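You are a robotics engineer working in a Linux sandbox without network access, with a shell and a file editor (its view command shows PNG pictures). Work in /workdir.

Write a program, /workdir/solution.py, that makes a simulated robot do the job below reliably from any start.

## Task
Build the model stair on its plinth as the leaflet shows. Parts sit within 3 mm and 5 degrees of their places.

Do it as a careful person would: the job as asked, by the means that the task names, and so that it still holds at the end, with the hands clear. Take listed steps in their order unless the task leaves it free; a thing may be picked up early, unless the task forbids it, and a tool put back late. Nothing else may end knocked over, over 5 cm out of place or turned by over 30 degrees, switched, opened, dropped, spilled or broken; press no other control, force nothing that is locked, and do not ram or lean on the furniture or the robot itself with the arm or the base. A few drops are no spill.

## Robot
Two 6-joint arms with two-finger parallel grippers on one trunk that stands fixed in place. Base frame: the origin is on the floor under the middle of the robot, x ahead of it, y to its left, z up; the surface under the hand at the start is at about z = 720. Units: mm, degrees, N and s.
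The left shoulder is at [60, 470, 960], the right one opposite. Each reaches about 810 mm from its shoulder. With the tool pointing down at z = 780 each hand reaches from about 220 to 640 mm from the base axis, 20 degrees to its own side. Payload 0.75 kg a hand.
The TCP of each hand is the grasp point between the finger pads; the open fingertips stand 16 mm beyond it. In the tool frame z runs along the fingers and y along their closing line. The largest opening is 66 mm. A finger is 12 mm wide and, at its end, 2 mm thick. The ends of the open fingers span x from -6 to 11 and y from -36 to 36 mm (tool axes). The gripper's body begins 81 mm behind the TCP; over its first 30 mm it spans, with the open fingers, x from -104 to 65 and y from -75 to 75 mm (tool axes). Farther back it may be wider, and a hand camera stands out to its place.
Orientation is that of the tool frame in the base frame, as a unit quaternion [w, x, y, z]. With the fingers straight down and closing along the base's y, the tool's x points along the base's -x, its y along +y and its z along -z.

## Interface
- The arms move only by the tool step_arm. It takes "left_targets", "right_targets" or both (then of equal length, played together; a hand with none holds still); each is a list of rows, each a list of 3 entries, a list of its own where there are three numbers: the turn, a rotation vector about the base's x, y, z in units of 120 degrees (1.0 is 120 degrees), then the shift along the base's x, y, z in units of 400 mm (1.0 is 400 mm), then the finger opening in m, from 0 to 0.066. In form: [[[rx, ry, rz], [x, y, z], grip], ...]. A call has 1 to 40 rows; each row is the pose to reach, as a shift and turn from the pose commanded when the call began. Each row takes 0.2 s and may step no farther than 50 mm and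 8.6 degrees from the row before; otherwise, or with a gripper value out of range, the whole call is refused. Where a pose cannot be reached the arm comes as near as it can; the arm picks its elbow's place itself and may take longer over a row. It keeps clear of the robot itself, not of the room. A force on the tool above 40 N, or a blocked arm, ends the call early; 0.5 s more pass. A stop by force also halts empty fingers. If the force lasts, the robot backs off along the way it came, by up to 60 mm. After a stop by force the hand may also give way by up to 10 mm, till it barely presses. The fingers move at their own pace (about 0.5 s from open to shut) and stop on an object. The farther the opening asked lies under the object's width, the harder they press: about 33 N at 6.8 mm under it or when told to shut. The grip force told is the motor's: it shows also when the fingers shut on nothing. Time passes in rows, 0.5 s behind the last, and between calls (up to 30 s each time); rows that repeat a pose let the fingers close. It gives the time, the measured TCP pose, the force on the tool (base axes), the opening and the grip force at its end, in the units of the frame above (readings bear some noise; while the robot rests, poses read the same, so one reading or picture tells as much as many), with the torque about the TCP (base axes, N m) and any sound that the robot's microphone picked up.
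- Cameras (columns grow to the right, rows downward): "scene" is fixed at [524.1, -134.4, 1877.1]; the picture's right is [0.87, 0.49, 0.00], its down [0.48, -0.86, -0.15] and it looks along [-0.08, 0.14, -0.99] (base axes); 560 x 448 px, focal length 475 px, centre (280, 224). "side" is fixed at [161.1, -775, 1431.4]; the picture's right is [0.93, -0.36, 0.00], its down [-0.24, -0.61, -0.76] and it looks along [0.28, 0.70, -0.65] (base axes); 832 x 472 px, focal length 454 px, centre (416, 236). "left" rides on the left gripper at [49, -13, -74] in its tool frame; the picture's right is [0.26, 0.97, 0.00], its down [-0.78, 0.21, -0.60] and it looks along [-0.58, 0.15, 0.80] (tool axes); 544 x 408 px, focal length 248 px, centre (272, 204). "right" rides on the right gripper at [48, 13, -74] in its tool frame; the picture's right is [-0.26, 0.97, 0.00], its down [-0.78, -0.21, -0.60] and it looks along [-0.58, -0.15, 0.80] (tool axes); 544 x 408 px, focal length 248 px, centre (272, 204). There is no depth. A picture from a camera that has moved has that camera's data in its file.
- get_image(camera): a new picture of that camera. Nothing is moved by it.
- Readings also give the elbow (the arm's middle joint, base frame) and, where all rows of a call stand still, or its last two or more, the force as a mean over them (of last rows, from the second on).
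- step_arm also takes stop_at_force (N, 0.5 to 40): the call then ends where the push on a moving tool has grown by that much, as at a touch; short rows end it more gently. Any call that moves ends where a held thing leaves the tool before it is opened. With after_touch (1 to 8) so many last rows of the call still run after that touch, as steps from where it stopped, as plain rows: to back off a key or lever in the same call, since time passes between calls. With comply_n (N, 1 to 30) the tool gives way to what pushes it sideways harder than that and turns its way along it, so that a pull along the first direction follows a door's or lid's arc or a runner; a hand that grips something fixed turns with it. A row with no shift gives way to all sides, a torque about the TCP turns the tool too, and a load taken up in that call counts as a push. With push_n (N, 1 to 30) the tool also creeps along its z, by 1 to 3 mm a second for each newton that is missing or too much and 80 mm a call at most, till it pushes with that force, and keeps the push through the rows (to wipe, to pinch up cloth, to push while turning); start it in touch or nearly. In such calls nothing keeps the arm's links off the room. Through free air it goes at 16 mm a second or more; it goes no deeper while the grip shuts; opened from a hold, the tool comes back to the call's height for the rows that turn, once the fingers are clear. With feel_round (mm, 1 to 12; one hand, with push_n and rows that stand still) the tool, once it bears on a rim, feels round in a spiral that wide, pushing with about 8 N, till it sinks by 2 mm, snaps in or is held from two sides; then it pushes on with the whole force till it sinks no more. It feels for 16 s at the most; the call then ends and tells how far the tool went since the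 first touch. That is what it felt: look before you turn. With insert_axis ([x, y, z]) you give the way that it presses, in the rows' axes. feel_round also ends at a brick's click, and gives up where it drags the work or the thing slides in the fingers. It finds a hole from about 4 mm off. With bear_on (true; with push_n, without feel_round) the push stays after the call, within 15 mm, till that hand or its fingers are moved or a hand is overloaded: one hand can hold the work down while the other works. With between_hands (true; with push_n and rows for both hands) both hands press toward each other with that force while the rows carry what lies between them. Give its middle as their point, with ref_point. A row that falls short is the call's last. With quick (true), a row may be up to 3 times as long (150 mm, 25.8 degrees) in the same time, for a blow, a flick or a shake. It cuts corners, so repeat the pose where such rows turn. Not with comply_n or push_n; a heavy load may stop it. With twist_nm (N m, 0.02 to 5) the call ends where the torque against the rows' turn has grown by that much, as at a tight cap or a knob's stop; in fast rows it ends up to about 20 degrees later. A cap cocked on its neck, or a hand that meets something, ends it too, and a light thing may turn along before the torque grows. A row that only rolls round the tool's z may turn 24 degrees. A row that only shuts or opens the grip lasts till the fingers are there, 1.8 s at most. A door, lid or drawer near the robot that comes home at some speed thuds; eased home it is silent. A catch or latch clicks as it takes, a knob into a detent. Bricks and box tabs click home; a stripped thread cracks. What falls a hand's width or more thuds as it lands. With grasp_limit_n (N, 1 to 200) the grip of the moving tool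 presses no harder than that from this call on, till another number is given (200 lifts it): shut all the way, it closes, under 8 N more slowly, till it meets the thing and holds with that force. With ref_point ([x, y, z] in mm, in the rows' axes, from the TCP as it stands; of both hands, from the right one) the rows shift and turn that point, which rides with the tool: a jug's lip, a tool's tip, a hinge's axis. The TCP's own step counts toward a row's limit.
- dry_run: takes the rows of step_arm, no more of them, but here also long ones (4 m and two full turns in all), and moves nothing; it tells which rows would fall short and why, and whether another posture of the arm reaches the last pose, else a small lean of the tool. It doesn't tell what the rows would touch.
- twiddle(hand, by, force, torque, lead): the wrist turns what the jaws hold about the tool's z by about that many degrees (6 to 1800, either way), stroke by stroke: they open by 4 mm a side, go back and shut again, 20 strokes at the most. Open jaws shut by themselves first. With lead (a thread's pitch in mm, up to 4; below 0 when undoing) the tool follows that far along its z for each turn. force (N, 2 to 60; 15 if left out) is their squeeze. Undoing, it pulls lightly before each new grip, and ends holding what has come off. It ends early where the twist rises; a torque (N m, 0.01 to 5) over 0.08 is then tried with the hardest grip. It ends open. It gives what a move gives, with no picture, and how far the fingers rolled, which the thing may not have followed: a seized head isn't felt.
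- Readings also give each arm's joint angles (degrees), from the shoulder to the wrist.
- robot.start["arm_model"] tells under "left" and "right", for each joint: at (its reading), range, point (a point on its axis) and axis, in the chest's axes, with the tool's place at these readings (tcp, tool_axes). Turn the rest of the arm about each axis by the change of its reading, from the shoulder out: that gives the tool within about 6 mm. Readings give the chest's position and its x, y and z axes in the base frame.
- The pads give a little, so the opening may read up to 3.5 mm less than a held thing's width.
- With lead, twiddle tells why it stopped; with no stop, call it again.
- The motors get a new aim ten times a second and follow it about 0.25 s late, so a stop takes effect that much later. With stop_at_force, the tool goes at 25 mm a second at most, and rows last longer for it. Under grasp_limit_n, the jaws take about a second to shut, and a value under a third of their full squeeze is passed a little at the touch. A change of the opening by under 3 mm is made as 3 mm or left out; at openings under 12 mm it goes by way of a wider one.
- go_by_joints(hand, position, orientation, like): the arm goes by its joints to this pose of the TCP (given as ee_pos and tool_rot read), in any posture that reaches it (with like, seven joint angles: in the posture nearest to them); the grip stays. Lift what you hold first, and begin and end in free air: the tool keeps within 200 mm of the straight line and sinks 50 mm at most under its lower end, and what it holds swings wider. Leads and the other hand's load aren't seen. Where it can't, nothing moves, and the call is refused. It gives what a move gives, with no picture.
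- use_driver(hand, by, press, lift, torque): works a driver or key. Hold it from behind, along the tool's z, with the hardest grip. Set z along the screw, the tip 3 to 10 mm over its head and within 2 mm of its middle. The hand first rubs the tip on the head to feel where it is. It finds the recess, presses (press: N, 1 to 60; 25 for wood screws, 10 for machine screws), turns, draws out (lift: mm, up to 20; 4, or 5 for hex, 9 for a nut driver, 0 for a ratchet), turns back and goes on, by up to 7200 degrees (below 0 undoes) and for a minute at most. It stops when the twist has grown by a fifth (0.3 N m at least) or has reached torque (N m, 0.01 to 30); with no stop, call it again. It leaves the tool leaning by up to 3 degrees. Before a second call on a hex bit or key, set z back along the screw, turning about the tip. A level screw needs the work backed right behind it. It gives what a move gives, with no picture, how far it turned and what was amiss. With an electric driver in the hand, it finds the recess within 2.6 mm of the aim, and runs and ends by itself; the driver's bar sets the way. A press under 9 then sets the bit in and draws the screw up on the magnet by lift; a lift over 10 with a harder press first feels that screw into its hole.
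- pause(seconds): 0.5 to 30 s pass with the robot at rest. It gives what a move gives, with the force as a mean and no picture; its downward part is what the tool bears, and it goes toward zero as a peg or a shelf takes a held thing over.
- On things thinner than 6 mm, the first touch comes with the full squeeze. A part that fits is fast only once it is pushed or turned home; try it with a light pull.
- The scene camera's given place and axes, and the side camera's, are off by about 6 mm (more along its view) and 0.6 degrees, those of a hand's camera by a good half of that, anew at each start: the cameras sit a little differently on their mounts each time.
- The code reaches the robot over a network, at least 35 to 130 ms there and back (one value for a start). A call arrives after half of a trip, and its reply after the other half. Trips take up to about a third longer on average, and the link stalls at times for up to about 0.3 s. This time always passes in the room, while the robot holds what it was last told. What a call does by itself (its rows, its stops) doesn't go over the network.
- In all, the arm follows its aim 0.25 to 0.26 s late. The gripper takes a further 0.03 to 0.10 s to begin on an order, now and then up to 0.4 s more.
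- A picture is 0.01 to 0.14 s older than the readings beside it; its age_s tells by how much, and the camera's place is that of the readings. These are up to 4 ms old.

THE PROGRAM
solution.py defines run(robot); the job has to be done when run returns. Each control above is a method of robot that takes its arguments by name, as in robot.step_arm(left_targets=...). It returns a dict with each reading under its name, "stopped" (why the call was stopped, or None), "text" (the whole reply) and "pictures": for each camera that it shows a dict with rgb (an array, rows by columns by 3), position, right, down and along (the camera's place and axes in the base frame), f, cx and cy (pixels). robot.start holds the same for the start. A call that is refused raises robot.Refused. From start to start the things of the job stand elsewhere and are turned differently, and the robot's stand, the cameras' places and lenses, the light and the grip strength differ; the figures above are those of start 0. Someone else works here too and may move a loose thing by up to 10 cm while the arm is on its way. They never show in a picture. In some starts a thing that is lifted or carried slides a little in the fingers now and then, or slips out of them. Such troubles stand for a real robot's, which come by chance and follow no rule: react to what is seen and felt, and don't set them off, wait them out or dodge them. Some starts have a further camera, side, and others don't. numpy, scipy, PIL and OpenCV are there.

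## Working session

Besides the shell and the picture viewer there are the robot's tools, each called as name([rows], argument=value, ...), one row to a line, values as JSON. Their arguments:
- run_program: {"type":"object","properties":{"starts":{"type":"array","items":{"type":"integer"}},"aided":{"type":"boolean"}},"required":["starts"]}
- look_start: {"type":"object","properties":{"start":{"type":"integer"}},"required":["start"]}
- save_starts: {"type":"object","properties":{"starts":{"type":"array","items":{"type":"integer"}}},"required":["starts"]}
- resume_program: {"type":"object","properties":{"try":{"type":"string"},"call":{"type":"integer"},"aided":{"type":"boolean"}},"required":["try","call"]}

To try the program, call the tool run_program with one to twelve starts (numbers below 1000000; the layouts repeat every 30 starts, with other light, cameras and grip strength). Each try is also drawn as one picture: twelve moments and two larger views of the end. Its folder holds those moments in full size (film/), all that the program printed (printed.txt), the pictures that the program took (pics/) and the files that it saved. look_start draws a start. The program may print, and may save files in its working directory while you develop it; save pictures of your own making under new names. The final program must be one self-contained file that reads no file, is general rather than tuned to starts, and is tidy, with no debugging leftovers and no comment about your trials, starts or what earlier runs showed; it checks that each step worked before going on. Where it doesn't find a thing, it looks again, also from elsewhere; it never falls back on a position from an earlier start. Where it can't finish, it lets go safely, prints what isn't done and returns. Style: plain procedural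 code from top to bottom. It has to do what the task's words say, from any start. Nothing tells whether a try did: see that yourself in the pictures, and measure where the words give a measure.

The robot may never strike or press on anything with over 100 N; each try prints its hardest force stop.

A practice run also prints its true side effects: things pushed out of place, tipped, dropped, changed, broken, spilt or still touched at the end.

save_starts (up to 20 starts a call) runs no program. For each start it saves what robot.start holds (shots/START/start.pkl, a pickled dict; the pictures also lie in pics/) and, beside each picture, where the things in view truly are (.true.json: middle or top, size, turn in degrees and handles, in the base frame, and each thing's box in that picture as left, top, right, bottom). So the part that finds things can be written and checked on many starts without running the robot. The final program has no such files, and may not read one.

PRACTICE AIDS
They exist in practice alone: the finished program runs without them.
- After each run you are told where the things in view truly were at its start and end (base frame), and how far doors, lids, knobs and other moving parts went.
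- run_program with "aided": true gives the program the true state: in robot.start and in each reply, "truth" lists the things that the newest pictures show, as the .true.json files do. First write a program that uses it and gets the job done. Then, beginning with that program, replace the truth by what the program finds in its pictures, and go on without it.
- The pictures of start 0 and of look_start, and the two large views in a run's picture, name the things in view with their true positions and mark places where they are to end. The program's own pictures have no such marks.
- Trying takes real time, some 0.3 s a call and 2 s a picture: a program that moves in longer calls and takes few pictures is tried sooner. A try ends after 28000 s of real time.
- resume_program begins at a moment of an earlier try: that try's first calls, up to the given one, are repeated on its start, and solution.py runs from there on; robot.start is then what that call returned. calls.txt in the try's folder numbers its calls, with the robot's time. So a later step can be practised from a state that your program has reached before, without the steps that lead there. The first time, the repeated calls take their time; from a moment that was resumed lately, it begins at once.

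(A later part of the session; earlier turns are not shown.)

```bash
cd /workdir; ls; wc -l src/*.py; ls runs | tail -20
```

```text
__pycache__
ba.py
build.py
dev.py
devhook.py
f.sh
geo.py
lg.sh
mont.py
old
olddev.py
pics
plot.py
runs
sh.py
shots
shw.py
sm.py
solution.py
src
start0
tmp
x.txt
xlib.py
  222 src/a_geom.py
  221 src/b_arm.py
  173 src/c_kit.py
  200 src/d_see.py
  300 src/e_plan.py
  296 src/f_look.py
  372 src/g_job.py
 1784 total
033_start1
033_start6
034_start0
034_start11
034_start14
034_start4
034_start5
034_start7
035_start10
035_start12
035_start2
035_start3
035_start8
035_start9
036_start13
036_start24
036_start26
036_start40
036_start42
036_start63
```

```bash
cd /workdir; cat src/g_job.py
```

```text
# ---------------------------------------------------------------- handling the parts

IN_HAND = (1, 0.3, 1, 0.8, 1.5, 0.8)


def travel(world, arm, *goals):
    """Takes an arm to the first of these sets of joint angles that it can get to, round whatever is in the way."""
    for berth, goal in [(1, goal) for goal in goals[:3]] + [(berth, goal) for goal in goals[:1] for berth in (0.4, 0.15, 0)]:
        path = route(world, arm, goal, berth)
        log('travel', arm['name'], goal.round(0), berth, None if path is None else len(path))  #D
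        if path is not None:
            arm['sag'], arm['play'] = 0.5 * arm['sag'], 0.8 * arm['play']
            arrived = drive(world, arm, path, 0.2 + 0.6 * berth)
            learn(arm, goal if arrived else arm['q'])
            return arrived
    return False


def park(world, arm):
    return np.abs(arm['q'] - PARK).max() < 8 or travel(world, arm, PARK)


def steer(world, arm, T, within):
    """Brings the tool to T, again and again until the fingertips are within that many mm of their place."""
    for _ in range(3):
        if size(carry(tool(arm), PINCH) - carry(T, PINCH)) < within:
            break
        if not glide(world, arm, T):
            return False
    return True


def back_away(world, arm):
    return glide(world, arm, tool(arm) @ frame(-BACK_OFF[-1] * EZ), pace=0.25)


def let_go(world, part, T):
    """Opens the hand that holds the part, which is then taken to be at T, and draws it back."""
    arm = world['arms'][part['holder']]
    part.update(T=T, holder=None, last=T[:3, 3])
    arm['held'] = None
    set_fingers(world, arm, opening_for(part['width'], 7))
    back_away(world, arm)
    set_fingers(world, arm, opening_for(part['width'], 20))


def calibrate(world, arm):
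    """Looks at the plinth and the racks from several sides until the arm's errors are known."""
    side, good = 1 if arm['name'] == 'left' else -1, 0
    for spot in ((-60, 200, 10), (0, 0, 30), (-60, 200, 10), (0, 280, 20), (0, 60, 20), (-100, 300, 10), (0, 100, 20)):
        points = np.multiply(spot, (1, side, 1)) + np.array(corners_of(-70, 70, -90, 90, 20, 20))
        far, last = ((230, 300), [tool(arm)[:3, 3]]) if good else ((330, 380), [])
        if good < 4 and travel(world, arm, *viewpoints(world, arm, points, far, crosswise=last)):
            good += (look(world, [arm]) or 0) > FAIR
    log('calibrated', arm['name'], good, arm['errors'])  #D
    return park(world, arm) and good > 1


def face(world, points, far, part=None, crosswise=()):
    """Brings an empty hand's camera to where it sees points well from about that far; gives the arm, or None."""
    for arm in sorted(world['arms'].values(), key=lambda arm: size(arm['base'][:3, 3] - points.mean(0))):
        park(world, other_arm(world, arm))
        if travel(world, arm, *viewpoints(world, arm, points, (far, far + 90), part, crosswise)):
            set_fingers(world, arm, WIDEST)
            return arm


def close_up(world, part, crosswise):
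    points = carry(part['T'], np.vstack([part['kind']['skin'][::4]] + [part['kind']['feet']] * 6))
    return face(world, points, 130 + size(np.ptp(points, axis=0)) / 3, part, crosswise)


def steady_view(world, arm):
    """A hand's view, with the camera's frame corrected by the standing things in it."""
    view = hand_view(world, arm)
    locate(world, [view])
    return dict(view, T=tool(arm) @ arm['mount'])


def unlike(kind, A, B):
    """Whether a part at pose A sticks out well beyond where it would be at pose B."""
    return depth_in(kind['form'], carry(inverse(B) @ A, kind['skin'])).min() < -4


def inspect(world, part, T):
    """Looks closely for the part near the pose T; if it has moved or fallen, or may lie another way, two views must agree."""
    part['T'], kind, eyes = T, part['kind'], []
    extent, loose = kind['form']['high'] - kind['form']['low'], 0.5 if len(part['rests']) == 1 else 3
    for again in range(4):
        was, middle = part['T'], carry(part['T'], kind['middle'])
        arm = close_up(world, part, eyes + [middle + 999 * was[:3, extent.argmax()]])
        view = arm and steady_view(world, arm)
        found = view and candidates(world, view, part, (middle, size(extent) / 2 + 25))
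        log('inspect', part['name'], found and np.array([f[0] for f in found[:6]]), found and gap(found[0][1], np.eye(4), found[0][1][:3, 3])[3:], found and found[0][1][:3, 3])  #D
        if not found or found[0][0] < 0.25:
            break
        (best, T), eyes = found[0], [view['T'][:3, 3]]
        agreed = again and not unlike(kind, T, was)
        if not agreed:
            part['T'] = T
            doubt_part(world, 1.5, 1.5, loose, 2 * loose, 2 * loose, 2)
        locate(world, [view], part)
        rival = any(score > 0.8 * best and unlike(kind, other, T) for score, other in found)
        if agreed or not (loose > 1 or rival or size(carry(T, kind['middle']) - middle) > 20):
            return True
    part['T'] = None
    return False


def find(world, part):
    """Finds a loose part: where it was, else by the scene camera, else by looking all over the bench with the hands."""
    if part['T'] is not None and inspect(world, part, part['T']):
        return True
    for arm in world['arms'].values():
        park(world, arm)
    found = candidates(world, scene_view(world), part, count=3)
    log('scene', part['name'], [(round(f[0], 2), f[1][:3, 3].round()) for f in found[:4]])  #D
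    if any(inspect(world, part, T) for score, T in found[:2] if score > 0.1):
        return True
    part['rests'] = part['kind']['rests']
    spots = sorted(grid((110, 110), (420, 210), 0, 0, 0, 0)[:, :3] - 50 * EX, key=lambda spot: size(spot - part['last']))
    for spot in [part['last'] * (1, 1, 0.3)] + spots[:9]:
        arm = face(world, spot + np.array(corners_of(-80, 80, -80, 80, 10, 10)), 260)
        found = candidates(world, steady_view(world, arm), part, count=3) if arm else []
        log('sweep', part['name'], spot, [(round(f[0], 2), f[1][:3, 3].round()) for f in found[:4]])  #D
        if found and found[0][0] > 0.2 and inspect(world, part, found[0][1]):
            return True
    return False


def close_on(world, part, arm, grasp, width, reach):
    """Brings open fingers round the part, looking on the way, and shuts them. Gives the part's pose in the hand, or None."""
    if not part['holder']:
        park(world, other_arm(world, arm))
    planned, others = pose_of(world, part), things(world, part)
    slack = next((s for s in (10, 7) if room(carry(planned @ reach, finger_points(width + s))[None], 0, others) > 0.7), 5)
    set_fingers(world, arm, opening_for(width, slack))
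    if not travel(world, arm, joints_for(arm, planned @ reach @ frame(-BACK_OFF[-1] * EZ))) or part['T'] is None:
        return None
    doubt_part(world, *(IN_HAND if part['holder'] else (0.5, 0.5, 0.3, 0.5, 0.5, 0.6)))
    for back, within in ((22, 1.5), (12, 1.5), (0, 1.2)):
        match = look(world, [arm], part, GOOD if back > 12 else FAIR) if back else None
        unseen = match is not None and match < 0.3 and not part['racked']
        if unseen or not steer(world, arm, pose_of(world, part) @ reach @ frame(-back * EZ), within) or part['T'] is None:
            back_away(world, arm)
            return None
    log('  seen', part['name'], gap(pose_of(world, part), planned))  #D
    pose = pose_of(world, part)
    set_fingers(world, arm, 0)
    log('  closed', arm['width'], 'for', width, 'tool moved', gap(tool(arm), pose @ reach))  #D
    part['racked'] = False
    if not max(0.8, width - 4.5) < arm['width'] < width + 2:
        set_fingers(world, arm, opening_for(width, slack))
        back_away(world, arm)
        return None
    slide = gap(inverse(tool(arm)) @ pose, inverse(grasp), PINCH)
    return motion(slide * (1, 0, 1, 0, 1, 0), PINCH) @ inverse(grasp)


def take(world, part, hold):
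    """Picks the part up or takes it from the other hand."""
    arm, grasp, width, reach, pose = hold
    giver, given = world['arms'].get(part['holder']), part.get('width')
    if giver and not (park(world, arm) and part['holder'] and travel(world, giver, joints_for(giver, pose @ inverse(part['T'])))):
        return False
    if giver:
        doubt_part(world, *IN_HAND)
        look(world, [giver], part, FAIR)
    rise = 0 if giver else way_out(world, part)[0][2, 3] - part['T'][2, 3]
    T = close_on(world, part, arm, grasp, width, reach)
    if T is None:
        return False
    part.update(T=T, holder=arm['name'], width=width)
    arm['held'] = part
    if giver:
        giver['held'] = None
        set_fingers(world, giver, opening_for(given, 12))
        back_away(world, giver)
    else:
        glide(world, arm, frame(rise * EZ) @ tool(arm), 0.15)
    if part['holder']:
        doubt_part(world, *IN_HAND)
        match = look(world, [arm], part)
        log('  in hand', match, gap(part['T'], inverse(grasp), PINCH), arm['width'])  #D
    return part['holder'] is not None


def set_down(world, part):
    """Lays the held part on a free spot of the bench."""
    arm, pose = world['arms'][part['holder']], resting_place(world, part)
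    log('SET DOWN', part['name'], None if pose is None else (pose[:3, 3], turn_of(pose)))  #D
    if pose is None:
        return False
    goal = pose @ inverse(part['T'])
    park(world, other_arm(world, arm))
    if not (travel(world, arm, joints_for(arm, frame(40 * EZ) @ goal)) and follow(world, arm, [frame(-2 * EZ) @ goal], 0.1)):
        return False
    let_go(world, part, pose)
    part['rests'] = part['kind']['rests']
    return True


def short_of(world, part, goal):
    """How far the part's feet are at most above, and on average in front of and beside, where they are at goal."""
    offsets = carry(pose_of(world, part), part['kind']['feet']) - carry(goal, part['kind']['feet'])
    return offsets[:, 2].max(), offsets[:, 1].mean(), abs(offsets[:, 0].mean())


def lower_in(world, part, eyes, goal, enough, attempt):
    """Lowers the held part to goal a step at a time; where it is held up it is pressed again, then stirred about.

    A snug part is first brought back against the stair, which deflects a hand sideways; the top tread has nothing behind it
    to lean on. Later attempts aim a little aside."""
    arm, snug, stuck = eyes[0], part['kind']['snug'], 0
    aside = CHANCE.normal(size=3) * (1, 1 - snug, 0) * min(0.3 * attempt, 1)
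    aside += (snug and part['name'] != 'tread 4') * np.array([1 if arm['name'] == 'right' else -1, -0.9, 0])
    drop, (height, out, _) = goal[2, 3] - part['place'][2, 3], short_of(world, part, goal)
    for _ in range(16):
        tucking = snug and out > 1.6 and height + drop > 6.5
        if stuck > (0 if tucking else 3):
            break
        level = height + 0.5 if tucking else max(height - 8, -2)
        star = carry(spin(EZ, CHANCE.uniform(0, 360) + 144 * np.arange(6)), (0.4 + 0.7 * stuck) * (1 - 0.3 * snug) * EX)
        spots = aside + level * EZ + np.vstack([star[:6 * (stuck > 1)], np.zeros(3)])
        if not follow(world, arm, frame(spots) @ goal @ inverse(part['T']), 0.06):
            return False
        world['doubt'] += BEARING[arm['name']]
        match = locate(world, [hand_view(world, eye) for eye in eyes], part, enough) or 0
        before, (height, out, beside) = height, short_of(world, part, goal)
        log('  lower', stuck, level, match, 'h', height + drop, 'off', gap(pose_of(world, part), part['place']), 'F', DEV['trace'][-len(eyes) - 1][3][arm['name'] + '_ft_force'])  #D
        if height + drop < (2.5 if stuck < 3 else 5.5) or (drop and height < 2.5 and max(out, beside - 0.5) < 0.5 + 0.15 * attempt):
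            return True
        stuck = 0 if height < before - 3 or (tucking and out < 1.6) else stuck + 1
    return False


def seated(world, part, eyes):
    """Looks whether a part that was let go sits in its place; where that isn't clear, again from other sides."""
    for enough in (0.5, 0.45, 0.35):
        part['T'] = part['place']
        doubt_part(world, 0.6, 0.6, 1, 0.7, 0.7, 0.7)
        match = (look(world, eyes, part) if eyes else None) or 0
        off = gap(part['T'], part['place'], carry(part['place'], part['kind']['middle']))
        log('PUT', part['name'], match, off)  #D
        if match > enough and size(off[:3]) < 2.2 and size(off[3:]) < 3.5:
            part['T'] = part['place']
            return True
        part['racked'] = match > 0.5
        if enough > 0.35:
            eyes = [arm for arm in [close_up(world, part, [tool(eye)[:3, 3] for eye in eyes[-1:]])] if arm]
    if not part['racked']:
        part.update(T=None, rests=part['kind']['rests'])
    return False


def put(world, part, leniency, tries):
    """Sets the held part into its place, watched by the other hand, and lets go."""
    arm, kind = world['arms'][part['holder']], part['kind']
    watcher, widths = other_arm(world, arm), np.full(len(kind['turns']), part['width'])
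    costs, ways = place_costs(world, arm, part, kind['turns'] @ inverse(part['T']), widths, leniency + 2)
    part['T'] = part['T'] @ inverse(kind['turns'][costs.argmin()])
    first, above, goal = [part['place'] @ pose for pose in kind['ways'][ways[costs.argmin()]][1]]
    if not (park(world, watcher) and part['holder'] and travel(world, arm, joints_for(arm, first @ inverse(part['T'])))):
        return False
    posts = watch_post(world, part, above, goal)
    set_fingers(world, watcher, WIDEST)
    eyes = [arm, watcher] if travel(world, watcher, *posts) else [arm]
    if not part['holder']:
        return False
    doubt_part(world, *IN_HAND)
    for attempt in range(tries, tries + 4):
        for pose in (frame(7 * EZ) @ above, above):
            match = look(world, eyes, part) or 0
            log('  at', match, gap(pose_of(world, part), part['place']))  #D
            if match < 0.3 or not glide(world, arm, pose @ inverse(part['T']), 0.1):
                return False
        if lower_in(world, part, eyes, goal, min(match - 0.1, GOOD), attempt):
            let_go(world, part, part['place'])
            return seated(world, part, eyes)
        if not (part['holder'] and follow(world, arm, [frame(10 * EZ) @ above @ inverse(part['T'])], 0.1)):
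            break
    if part['holder']:
        glide(world, arm, first @ inverse(part['T']))
    return False


def choose_among_twins(world, part):
    """Of the loose parts that are just like this one, gives it the one that is easiest to bring."""
    twins = [p for p in world['parts'] if p['kind'] is part['kind'] and not (p['done'] or p['racked'] or p['T'] is None)]
    if len(twins) > 1:
        best = min(twins, key=lambda twin: plan(dict(world, parts=[p for p in world['parts'] if p is not twin]),
                                                dict(twin, place=part['place']))[1])
        for key in ('T', 'last', 'rests'):
            part[key], best[key] = best[key], part[key]


def build_in(world, part):
    """Does whatever it takes to get one part into its place."""
    choose_among_twins(world, part)
    setbacks = 0
    while setbacks < 9 and not part['done']:
        if not (part['holder'] or part['racked'] or find(world, part)):
            setbacks += 4
            continue
        for leniency in (0, 1.5, 3):
            holds, cost = plan(world, part, leniency, min(setbacks, 3))
            if holds:
                break
        log('PLAN', part['name'], setbacks, leniency, cost, holds and ' -> '.join(h[0]['name'] + ' ' + desc(h[1], h[3]) for h in holds))  #D
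        if not holds or (part['holder'] and int(setbacks) in (3, 6)):
            part['racked'] = False
            setbacks += 1 if part['holder'] and set_down(world, part) else 3
        elif part['holder'] and len(holds) == 1:
            part['done'] = put(world, part, leniency, int(setbacks))
            setbacks += 1
        else:
            setbacks += 0.125 if take(world, part, holds[bool(part['holder'])]) else 1
    return part['done']


def clear_early(world, part):
    """Moves a loose part to a handier spot if the stair would be in the way of picking it up when its turn comes."""
    turn_comes = [p['name'] for p in world['parts']].index(part['name'])
    later = dict(world, parts=[dict(p, T=p['place']) for p in world['parts'][:turn_comes]] + world['parts'][turn_comes:])
    for leniency in (0, 0, 1.5):
        if (part['T'] is not None and easiest_pick(later, part, 0)[1] < 6) or not find(world, part):
            return
        hold, cost = easiest_pick(world, part, leniency)
        log('EARLY', part['name'], leniency, cost, easiest_pick(later, part, 0)[1], hold[0]['name'], desc(hold[1], hold[3]))  #D
        if cost < easiest_pick(later, part, 0)[1] - 3 and take(world, part, hold):
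            any(set_down(world, part) for _ in range(3) if part['holder'])


def survey(world):
    """Parks the arms, finds the bench and the loose parts, and calibrates both arms."""
    for arm in world['arms'].values():
        fit_mount(world['robot'].start, arm)
        set_aim(world, arm, world['robot'].start)
        drive(world, arm, [PARK], 0.8)
    if not any(fit_bench(world) for _ in range(3)):
        return False
    view = scene_view(world)
    fit_leaflet(world, view)
    for part in 2 * world['parts']:
        if part['T'] is None:
            found = candidates(world, view, part, count=3)
            part['T'] = found[0][1] if found and found[0][0] > 0.22 else None
            log('survey', part['name'], np.array([f[0] for f in found]), found and (found[0][1][:3, 3], turn_of(found[0][1])))  #D
    return all([calibrate(world, arm) for arm in world['arms'].values()])


def new_world(robot):
    errors = np.zeros(54)
    arms = {name: new_arm(robot.start, name, errors, slice(24 * k, 24 * k + 24)) for k, name in enumerate(SHOULDERS)}
    return dict(robot=robot, errors=errors, doubt=block_diag(ARM_DOUBT, ARM_DOUBT, np.eye(6)), parts=parts_list(),
                arms=arms, fixed=[(form, np.eye(4)) for form in [PLINTH] + RACKS])


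def run(robot):
    world = new_world(robot)
    if survey(world):
        for part in world['parts'][-3:]:
            clear_early(world, part)
        for part in world['parts']:
            if not (part['done'] or build_in(world, part)):
                break
        for arm in world['arms'].values():
            any(set_down(world, arm['held']) for _ in range(3) if arm['held'])
        for arm in world['arms'].values():
            park(world, arm)
    missing = [part['name'] for part in world['parts'] if not part['done']]
    print('Not done: ' + ', '.join(missing) if missing else 'The stair is built.')
```

```bash
cd /workdir; cat src/a_geom.py src/b_arm.py
```

```text
"""Builds the model stair with two arms, guided by the hand cameras. Lengths are in mm, angles in degrees."""
import os; os.environ["OMP_NUM_THREADS"] = os.environ["OPENBLAS_NUM_THREADS"] = "1"  #D
import cv2
import numpy as np
from scipy.linalg import block_diag
from scipy.sparse.csgraph import dijkstra
from scipy.spatial import ConvexHull
from scipy.spatial.distance import cdist
from scipy.spatial.transform import Rotation

# ---------------------------------------------------------------- rigid frames

EX, EY, EZ = np.eye(3)
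CHANCE = np.random.default_rng(0)
CROSS = np.cross(np.eye(3), np.eye(3)[:, None]).reshape(3, 9)


def turn(vector):
    K = (np.radians(vector) @ CROSS).reshape(np.shape(vector) + (3,))
    angle = np.radians(size(vector))[..., None, None] + 1e-12
    return np.eye(3) + np.sin(angle) / angle * K + 2 * (np.sin(angle / 2) / angle) ** 2 * (K @ K)


def turn_of(R):
    R = R[..., :3, :3]
    return np.degrees(Rotation.from_matrix(R.reshape(-1, 3, 3)).as_rotvec()).reshape(R.shape[:-1])


def frame(p=(0, 0, 0), R=np.eye(3)):
    p = np.asarray(p, float)
    T = np.zeros(np.broadcast_shapes(p.shape[:-1], R.shape[:-2]) + (4, 4))
    T[..., :3, :3], T[..., :3, 3], T[..., 3, 3] = R, p, 1
    return T


def spin(axis, angle):
    return frame(R=turn(np.multiply.outer(angle, axis)))


def inverse(T):
    R = np.swapaxes(T[..., :3, :3], -1, -2)
    return frame(-(R @ T[..., :3, 3:])[..., 0], R)


def carry(T, points):
    points = np.asarray(points, float)
    if points.ndim == 1:
        return T[..., :3, :3] @ points + T[..., :3, 3]
    return points @ np.swapaxes(T[..., :3, :3], -1, -2) + T[..., None, :3, 3]


def motion(x, pivot=np.zeros(3)):
    """The rigid motion that turns by x[3:] about pivot and shifts by x[:3]."""
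    R = turn(x[..., 3:])
    return frame(pivot + x[..., :3] - R @ pivot, R)


def gap(A, B, pivot=None):
    """The shift and turn, about pivot (B's origin if left out), that take frame B to frame A."""
    pivot = B[:3, 3] if pivot is None else pivot
    M = A @ inverse(B)
    return np.concatenate([carry(M, pivot) - pivot, turn_of(M)], -1)


def unit(v):
    return v / (np.linalg.norm(v, axis=-1, keepdims=True) + 1e-12)


def size(v):
    return np.linalg.norm(v, axis=-1)


def variances(*deviations):
    return np.diag(np.square(np.array(deviations, float)))


# ---------------------------------------------------------------- solid shapes and their edges

BENCH, WHITE, OAK, WALNUT, BOARD, HOLE, BLACK, PAPER = range(8)


def hull(corners, stuff):
    """A convex piece from its corners: its bounding planes and its edges."""
    corners = np.array(corners, float)
    planes = ConvexHull(corners).equations
    planes = planes[np.unique(np.round(planes, 4) + 0.0, axis=0, return_index=True)[1]]
    on = np.abs(corners @ planes[:, :3].T + planes[:, 3]) < 0.02
    edges = [(corners[i], corners[j]) for i in range(len(corners)) for j in range(i) if (on[i] & on[j]).sum() > 1]
    return dict(planes=planes, edges=edges, stuff=stuff, corners=corners)


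def corners_of(x0, x1, y0, y1, z0, z1):
    return [(x, y, z) for x in (x0, x1) for y in (y0, y1) for z in {z0, z1}]


def blocks(boxes, stuff, cuts=()):
    """Convex pieces that fill boxes (x0, x1, y0, y1, z0, z1) less the boxes in cuts."""
    boxes = [np.reshape(b, (3, 2)).astype(float) for b in boxes]
    for cut in cuts:
        cut, kept = np.reshape(cut, (3, 2)), []
        for b in boxes:
            if (np.minimum(b[:, 1], cut[:, 1]) - np.maximum(b[:, 0], cut[:, 0]) < 1e-6).any():
                kept.append(b)
                continue
            for axis in (2, 1, 0):
                for side, sign in ((0, 1), (1, -1)):
                    if sign * (cut[axis, side] - b[axis, side]) > 1e-6:
                        kept.append(b.copy())
                        kept[-1][axis, 1 - side] = b[axis, side] = cut[axis, side]
        boxes = kept
    return [hull(corners_of(*b.ravel()), stuff) for b in boxes]


def thinned(points, spacing):
    """The indices of one point from each occupied cell of a grid."""
    return np.sort(np.unique(np.round(points / spacing + 0.13), axis=0, return_index=True)[1])


def bore(x, y, z, radius):
    """Points and tangents round the mouth of an upright hole."""
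    return [(x + radius * np.cos(a), y + radius * np.sin(a), z, -np.sin(a), np.cos(a), 0) for a in np.arange(12) * np.pi / 6]


def shape(pieces, lathes=(), holes=(), step=2.5):
    """A thing's shape. Lathes are upright: (x, y, [(z, radius), ...], stuff). Holes are given by their level mouths."""
    edges = [edge for piece in pieces for edge in piece['edges']]
    pieces, rounds = list(pieces), []
    ring = [(np.cos(a), np.sin(a)) for a in np.arange(8) * np.pi / 4]
    for x, y, profile, stuff in lathes:
        for (z0, r0), (z1, r1) in zip(profile, profile[1:]):
            if z1 > z0:
                pieces.append(hull([(x + 0.96 * r * c, y + 0.96 * r * s, z) for z, r in ((z0, r0), (z1, r1))
                                    for c, s in ring], stuff))
                n = max(1, round(np.hypot(z1 - z0, r1 - r0) / step))
                rounds += [(x, y, z0 + (z1 - z0) * t, r0 + (r1 - r0) * t, (r1 - r0) / (z1 - z0), stuff)
                           for t in (np.arange(n) + 0.5) / n]
    count = max(len(p['planes']) for p in pieces)
    planes = np.array([np.vstack([p['planes']] + [p['planes'][:1]] * (count - len(p['planes']))) for p in pieces])
    lows, highs = (np.array([end(p['corners'], 0) for p in pieces]) for end in (np.min, np.max))
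    form = dict(planes=planes, stuff=np.array([p['stuff'] for p in pieces]), lows=lows, highs=highs, low=lows.min(0),
                high=highs.max(0), rounds=np.reshape(rounds, (-1, 6)), corners=np.vstack([p['corners'] for p in pieces]),
                step=step)
    points, tangents = [np.zeros((0, 3))], [np.zeros((0, 3))]
    for a, b in edges:
        n = max(1, round(size(b - a) / step))
        points.append(a + np.outer((np.arange(n) + 0.5) / n, b - a))
        tangents.append(np.tile(unit(b - a), (n, 1)))
    points, tangents = np.vstack(points), np.vstack(tangents)
    u = unit(np.cross(tangents, [0.31, 0.57, 0.76]))
    v = np.cross(tangents, u)
    filled = sum((depth_in(form, points + 0.1 * (u * np.cos(a) + v * np.sin(a))) > 0).astype(int)
                 for a in np.arange(16) * np.pi / 8 + 0.1)
    keep = np.flatnonzero((filled > 0) & (filled < 16) & (filled != 8))
    keep = keep[thinned(points[keep], step / 2)]
    rims = np.reshape(holes, (-1, 6))
    form.update(points=np.vstack([points[keep], rims[:, :3]]), tangents=np.vstack([tangents[keep], rims[:, 3:]]),
                rim=np.arange(len(keep) + len(rims)) >= len(keep))
    return form


def heights_over(form, points):
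    """How far each point (in the shape's frame) lies outside the farthest plane of each piece."""
    planes = form['planes']
    return ((points @ planes[..., :3].reshape(-1, 3).T).reshape(len(points), *planes.shape[:2]) + planes[..., 3]).max(2)


def depth_in(form, points):
    return -heights_over(form, points).min(1)


def skin_of(form, spacing):
    """Points that stand for a shape when it is moved among others."""
    axes = [np.linspace(a, b, int((b - a) / (2 * spacing)) + 2) for a, b in zip(form['low'], form['high'])]
    inner = np.stack(np.meshgrid(*axes), -1).reshape(-1, 3)
    points = np.vstack([form['corners'], form['points'], form['rounds'][:, :3], inner[depth_in(form, inner) > -0.1]])
    return points[thinned(points, spacing)]


def room(balls, radii, bodies, enough=30.0):
    """For each set of balls (set by ball by 3) its least distance from the bodies, up to enough."""
    points, radii = balls.reshape(-1, 3), np.broadcast_to(radii, balls.shape[:-1]).ravel()
    least, near_each = np.full(len(points), float(enough)), radii + enough
    low, high = (points - near_each[:, None]).min(0), (points + near_each[:, None]).max(0)
    for form, T in bodies:
        middle, half = carry(T, (form['low'] + form['high']) / 2), np.abs(T[:3, :3]) @ (form['high'] - form['low']) / 2
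        if (middle - half > high).any() or (middle + half < low).any():
            continue
        near = np.flatnonzero(np.abs(points[:, 1] - middle[1]) < half[1] + near_each)
        for axis in (0, 2):
            near = near[np.abs(points[near, axis] - middle[axis]) < half[axis] + near_each[near]]
        local = (points[near] - T[:3, 3]) @ T[:3, :3]
        rough = size(np.maximum(np.maximum(form['low'] - local, local - form['high']), 0)) - radii[near]
        keep = rough < np.maximum(least.reshape(len(balls), -1).min(1)[near // balls.shape[1]], 0)
        near, local = near[keep], local[keep]
        if len(near):
            boxed = size(np.maximum(np.maximum(form['lows'] - local[:, None], local[:, None] - form['highs']), 0))
            apart = np.maximum(heights_over(form, local), np.where(boxed > 0, boxed, -99)).min(1)
            least[near] = np.minimum(least[near], apart - radii[near])
    return least.reshape(len(balls), -1).min(1)


def cast(bodies, origin, rays):
    """Where rays from origin first meet a body: the multiple of each ray, the stuff and the face's normal."""
    reach, stuff, normal = np.full(len(rays), 1e6), np.full(len(rays), BENCH), np.tile(EZ, (len(rays), 1))
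    for form, T in bodies:
        o, d = (origin - T[:3, 3]) @ T[:3, :3], rays @ T[:3, :3] + 1e-9
        a, b = (form['low'] - o) / d, (form['high'] - o) / d
        near = np.flatnonzero(np.maximum(np.minimum(a, b).max(1), 0) < np.minimum(np.maximum(a, b).min(1), reach))
        if not len(near):
            continue
        planes = form['planes']
        slope = (d[near] @ planes[..., :3].reshape(-1, 3).T).reshape(len(near), *planes.shape[:2])
        t = -(planes[..., :3] @ o + planes[..., 3]) / slope
        entries = np.where(slope < 0, t, -1e9)
        enter = entries.max(2)
        enter[(enter > np.where(slope > 0, t, 1e9).min(2)) | (enter < 0)] = 1e7
        piece, rows = enter.argmin(1), np.arange(len(near))
        first = enter[rows, piece] < reach[near]
        rows, piece, near = rows[first], piece[first], near[first]
        reach[near], stuff[near] = enter[rows, piece], form['stuff'][piece]
        normal[near] = planes[piece, entries[rows, piece].argmax(1), :3] @ T[:3, :3].T
    return reach, stuff, normal
# ---------------------------------------------------------------- the arms
# Joint angles are waist, shoulder, elbow and three of the wrist, each counted about +z or +y of its link.

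SHOULDERS = dict(left=(60, 470, 960), right=(60, -470, 960))
LOWEST, HIGHEST = np.array([-150, -70, 24, -166, 10, -166]), np.array([150, 66, 170, 166, 112, 166])
PLAY, SOFTNESS = np.array([0.12, 0.2, 0.14, 0.09, 0.11, 0.08]), np.array([0, 1, 0.8, 4.4, 1.7, 0])
LEVERS = np.array([11, 11, 9, 3.5, 4.5, 2.5])
ARM_DOUBT = variances(1.2, 1, 1, 3, 3, 3, 14, 14, 10, 0.5, 0.5, 0.7, 1, 1, 1, 0.4, 0.4, 0.4, 0.5, 0.5, 0.5, 0.12, 0.12, 0.12)
WIDEST = 66


def links_of(q):
    """The frames of upper arm, forearm and tool, seen from the shoulder."""
    waist, shoulder, elbow, roll, pitch, twist = np.moveaxis(q, -1, 0)
    upper = spin(EZ, waist) @ spin(EY, shoulder)
    fore = upper @ frame((60, 0, 300)) @ spin(EY, elbow)
    return upper, fore, fore @ frame(300 * EZ) @ spin(EZ, roll) @ spin(EY, pitch) @ spin(EZ, twist) @ frame(199.7 * EZ)


def joints_of(T):
    """The joint angles for tool frames seen from the shoulder; what is out of reach gives a straight elbow."""
    x, y, z = np.moveaxis(carry(T, -199.7 * EZ), -1, 0)
    upper, crook = np.hypot(60, 300), np.arctan2(60, 300)
    bend = np.arccos(np.clip((x * x + y * y + z * z - upper ** 2 - 300 ** 2) / (600 * upper), -1, 1))
    lean = np.arctan2(np.hypot(x, y), z) - np.arctan2(300 * np.sin(bend), upper + 300 * np.cos(bend))
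    waist = np.arctan2(y, x)
    R = (spin(EY, -np.degrees(lean + bend)) @ spin(EZ, -np.degrees(waist)) @ T)[..., :3, :3]
    return np.degrees(np.stack([waist, lean - crook, bend + crook, np.arctan2(R[..., 1, 2], R[..., 0, 2]),
                                np.arccos(np.clip(R[..., 2, 2], -1, 1)), np.arctan2(R[..., 2, 1], -R[..., 2, 0])], -1))


def leeway(q):
    return np.minimum(q - LOWEST, HIGHEST - q).min(-1)


def tool_at(arm, q, errors=None):
    """Where the tool truly is at joint readings q.

    The errors are six joint offsets and the shifts and turns of the shoulder, of the tool, and of the tool just here."""
    e = arm['errors'] if errors is None else errors
    return arm['base'] @ motion(e[..., 6:12]) @ links_of(q + e[..., :6])[2] @ motion(e[..., 12:18] + e[..., 18:])


def joints_for(arm, T):
    e = arm['errors']
    return joints_of(inverse(arm['base'] @ motion(e[6:12])) @ T @ inverse(motion(e[12:18] + e[18:]))) - e[:6]


def tool(arm):
    return tool_at(arm, arm['q'])


def finger_shape(side, whole):
    tip, heel = corners_of(-1.6, 8.5, 0, 1.9, 16, 16), corners_of(-19.5, 18.1, 5.1, 24.1, -33.3, -33.3)
    knuckle = corners_of(-26, 30.5, 6, 27, -52, -42) + corners_of(-21, 22, 8.5, 28, -57, -57)
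    pieces = [tip + heel, heel + knuckle, corners_of(-20.6, 20.3, 8.5, 27.5, -81, -57)]
    return shape([hull(np.multiply(p, (1, side, 1)), BLACK) for p in pieces[:3 if whole else 1]], step=3 if whole else 1.5)


def palm_shape(side):
    return shape(blocks([(-23, 26, -75, 75, -112, -81), (-36, 36, -60, 60, -114, -107), (-40, 25, -28, 28, -215, -112),
                         (45, 66, 13 * side - 12, 13 * side + 12, -92, -70), (-112, -62, -23, 23, -137, -93),
                         (-70, -36, -15, 15, -150, -115)], BLACK), step=8)


FINGERS = {side: finger_shape(side, True) for side in (1, -1)}
BLADES = {side: finger_shape(side, False) for side in (1, -1)}
PALMS = dict(left=palm_shape(-1), right=palm_shape(1))
UPPER_ARM = shape(blocks([(-30, 30, -36, 36, -30, 330), (30, 90, -36, 36, 265, 335)], BLACK), step=20)
FOREARM = shape(blocks([(-32, 32, -36, 36, -30, 325)], BLACK), step=20)
FINGER_SKIN = skin_of(FINGERS[1], 6)
PALM_SKINS = {name: skin_of(form, 14) for name, form in PALMS.items()}
UPPER_SKIN, FORE_SKIN = skin_of(UPPER_ARM, 35), skin_of(FOREARM, 30)


def finger_points(opening):
    """Points on both fingers in the tool frame, for one opening or for each of several."""
    one = FINGER_SKIN + np.multiply.outer(opening, EY / 2)[..., None, :]
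    return np.concatenate([one, one * (1, -1, 1)], -2)


def hand_bodies(name, T, opening):
    return [(FINGERS[side], T @ frame(side * opening / 2 * EY)) for side in (1, -1)] + [(PALMS[name], T)]


def limbs_at(arm, q):
    upper, fore, _ = links_of(q + arm['errors'][:6])
    base = arm['base'] @ motion(arm['errors'][6:12])
    return base @ upper, base @ fore


def arm_bodies(arm):
    upper, fore = limbs_at(arm, arm['q'])
    return hand_bodies(arm['name'], tool(arm), arm['width']) + [(UPPER_ARM, upper), (FOREARM, fore)]


def read_tool(reading, name):
    w, x, y, z = reading[name + '_tool_rot']
    return frame(np.subtract(reading[name + '_ee_pos'], SHOULDERS[name]), Rotation.from_quat([x, y, z, w]).as_matrix())


def camera_of(picture):
    axes = np.array([picture['right'], picture['down'], picture['along']]).T
    return frame(picture['position'], Rotation.from_matrix(axes).as_matrix())


def new_arm(start, name, errors, span):
    """All that is known of an arm; its errors are that span of the world's."""
    T = read_tool(start, name)
    mount = inverse(frame(SHOULDERS[name]) @ T) @ camera_of(start['pictures'][name])
    q = joints_of(T)
    return dict(name=name, base=frame(SHOULDERS[name]), q=q, aim=q, width=start[name + '_width'], opening=WIDEST,
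                held=None, read=T, skew=np.zeros(6), read_mount=mount, mount=mount, errors=errors[span], span=span,
                sag=np.zeros(6), play=np.zeros(6), heading=np.zeros(6))


def take_readings(world, reply):
    """Notes where the arms are and what they have lost; the error that a tool has just where it stands fades as it moves on."""
    for name, arm in world['arms'].items():
        arm['read'] = read_tool(reply, name)
        q, local = joints_of(arm['read'] @ motion(arm['skew'])), slice(arm['span'].stop - 6, arm['span'].stop)
        kept = np.exp(-size((q - arm['q']) * LEVERS) / 150)
        world['errors'][local] *= kept
        world['doubt'][local] *= kept
        world['doubt'][:, local] *= kept
        world['doubt'][local, local] += (1 - kept ** 2) * ARM_DOUBT[18:, 18:]
        arm.update(q=q, width=reply[name + '_width'])
        part = arm['held']
        if part and arm['opening'] == 0 and arm['width'] < 0.4 * part['width']:
            log('LOST', part['name'], arm['width'], (tool(arm) @ part['T'])[:3, 3])  #D
            part.update(T=None, last=(tool(arm) @ part['T'])[:3, 3], holder=None, rests=part['kind']['rests'])
            arm['held'] = None
    return reply


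def set_aim(world, arm, reading):
    """Commands the pose at which the arm stands, so that its aim is known from here on."""
    name = arm['name']
    arm['aim'] = joints_of(read_tool(reading, name))
    take_readings(world, world['robot'].go_by_joints(hand=name, position=reading[name + '_ee_pos'],
                                                     orientation=reading[name + '_tool_rot'],
                                                     like=reading[name + '_joint angles']))
    log('aim set', name, arm['aim'], arm['q'] - arm['aim'])  #D


def aim_for(arm, q, heading):
    """The aim that brings the joints to rest at q: it leads each by its sag and, the way it heads, by its friction."""
    upper, fore, T = links_of(q)
    elbow, wrist, hand = fore[:3, 3], carry(fore, 300 * EZ), carry(T, -100 * EZ)
    moments = [0 * EZ, 7 * elbow + 10 * wrist + 11 * hand, 10 * wrist + 11 * hand - 21 * elbow] + [11 * (hand - wrist)] * 3
    axes = [EZ, upper[:3, 1], fore[:3, 1], fore[:3, 2], (fore @ spin(EZ, q[3]))[:3, 1], T[:3, 2]]
    sag = SOFTNESS * (np.cross(moments, EZ) * axes).sum(1) / 1e4
    return q + sag + arm['sag'] + heading * (PLAY + 0.55 * np.abs(sag) + arm['play'])


def steps_between(a, b, pace):
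    """Joint angles that lead from a to b in rows of a length that goes with pace."""
    way = links_of(np.linspace(a, b, 25))[2]
    shift, twist = size(np.diff(way[:, :3, 3], axis=0)), size(turn_of(way[1:] @ inverse(way[:-1])))
    count = int(24 * max(shift.max() / 46, twist.max() / 8, np.abs(b - a).max() / 24 / 12) / pace) + 1
    return list(np.linspace(a, b, count + 1)[1:])


def send(world, arm, aims):
    """Leads an arm's aim through joint angles; tells whether it got there with all that it held."""
    rows, held = [row for a, b in zip([arm['aim']] + aims, aims) for row in steps_between(a, b, 1)], arm['held']
    while rows:
        batch, rows = np.array(rows[:40]), rows[40:]
        steps = gap(links_of(batch)[2], links_of(arm['aim'])[2])
        targets = [[list(step[3:] / 120), list(step[:3] / 400), arm['opening'] / 1000] for step in steps]
        DEV['batch'] = batch  #D
        reply = take_readings(world, world['robot'].step_arm(**{arm['name'] + '_targets': targets}))
        arm['aim'] = batch[-1]
        if reply['stopped']:
            log('STOPPED', arm['name'], reply['stopped'], reply[arm['name'] + '_ft_force'], arm['width'])  #D
            set_aim(world, arm, reply)
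        if reply['stopped'] or arm['held'] is not held:
            return False
    return True


def drive(world, arm, path, pace):
    """Takes the joints through path, and at its end lets go of the lead that their friction needs."""
    aims, heading = [], np.zeros(6)
    for a, b in zip([arm['q']] + list(path), path):
        turned = np.where(np.abs(b - a) * LEVERS > 0.25, np.sign(b - a), heading)
        aims += [aim_for(arm, q, turned) for q in [a] * (turned != heading).any().item() + steps_between(a, b, pace)]
        heading = turned
    arm['heading'] = heading
    return send(world, arm, aims + [aims[-1]] * 2 + [aim_for(arm, path[-1], 0)])


def learn(arm, goal):
    """Corrects the arm's leads by how far its last move missed the joint angles goal."""
    miss = 0.28 * np.clip(goal - arm['q'], -0.6, 0.6) * np.abs(arm['heading'])
    arm['sag'] = 0.97 * arm['sag'] + 0.75 * miss
    arm['play'] = 0.97 * arm['play'] + 0.25 * miss * arm['heading']


def follow(world, arm, poses, pace):
    """Moves the tool in straight lines through poses."""
    path = []
    for begin, end in zip([tool(arm), *poses], poses):
        step = gap(end, begin)
        count = int(max(size(step[:3]) / 20, size(step[3:]) / 4)) + 1
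        path += list(joints_for(arm, motion(np.outer(np.arange(1, count + 1) / count, step), begin[:3, 3]) @ begin))
    smooth = np.abs(np.diff([arm['q']] + path, axis=0)).max() < 40
    return smooth and leeway(np.array(path)).min() > -6 and drive(world, arm, path, pace)


def glide(world, arm, T, pace=0.3):
    """Moves the tool through free air to T, and learns from how it arrives."""
    arrived = follow(world, arm, [T], pace)
    learn(arm, joints_for(arm, T) if arrived else arm['q'])
    return arrived


def set_fingers(world, arm, opening):
    if opening != arm['opening']:
        arm['opening'] = opening
        send(world, arm, [arm['aim']] * 3)
```

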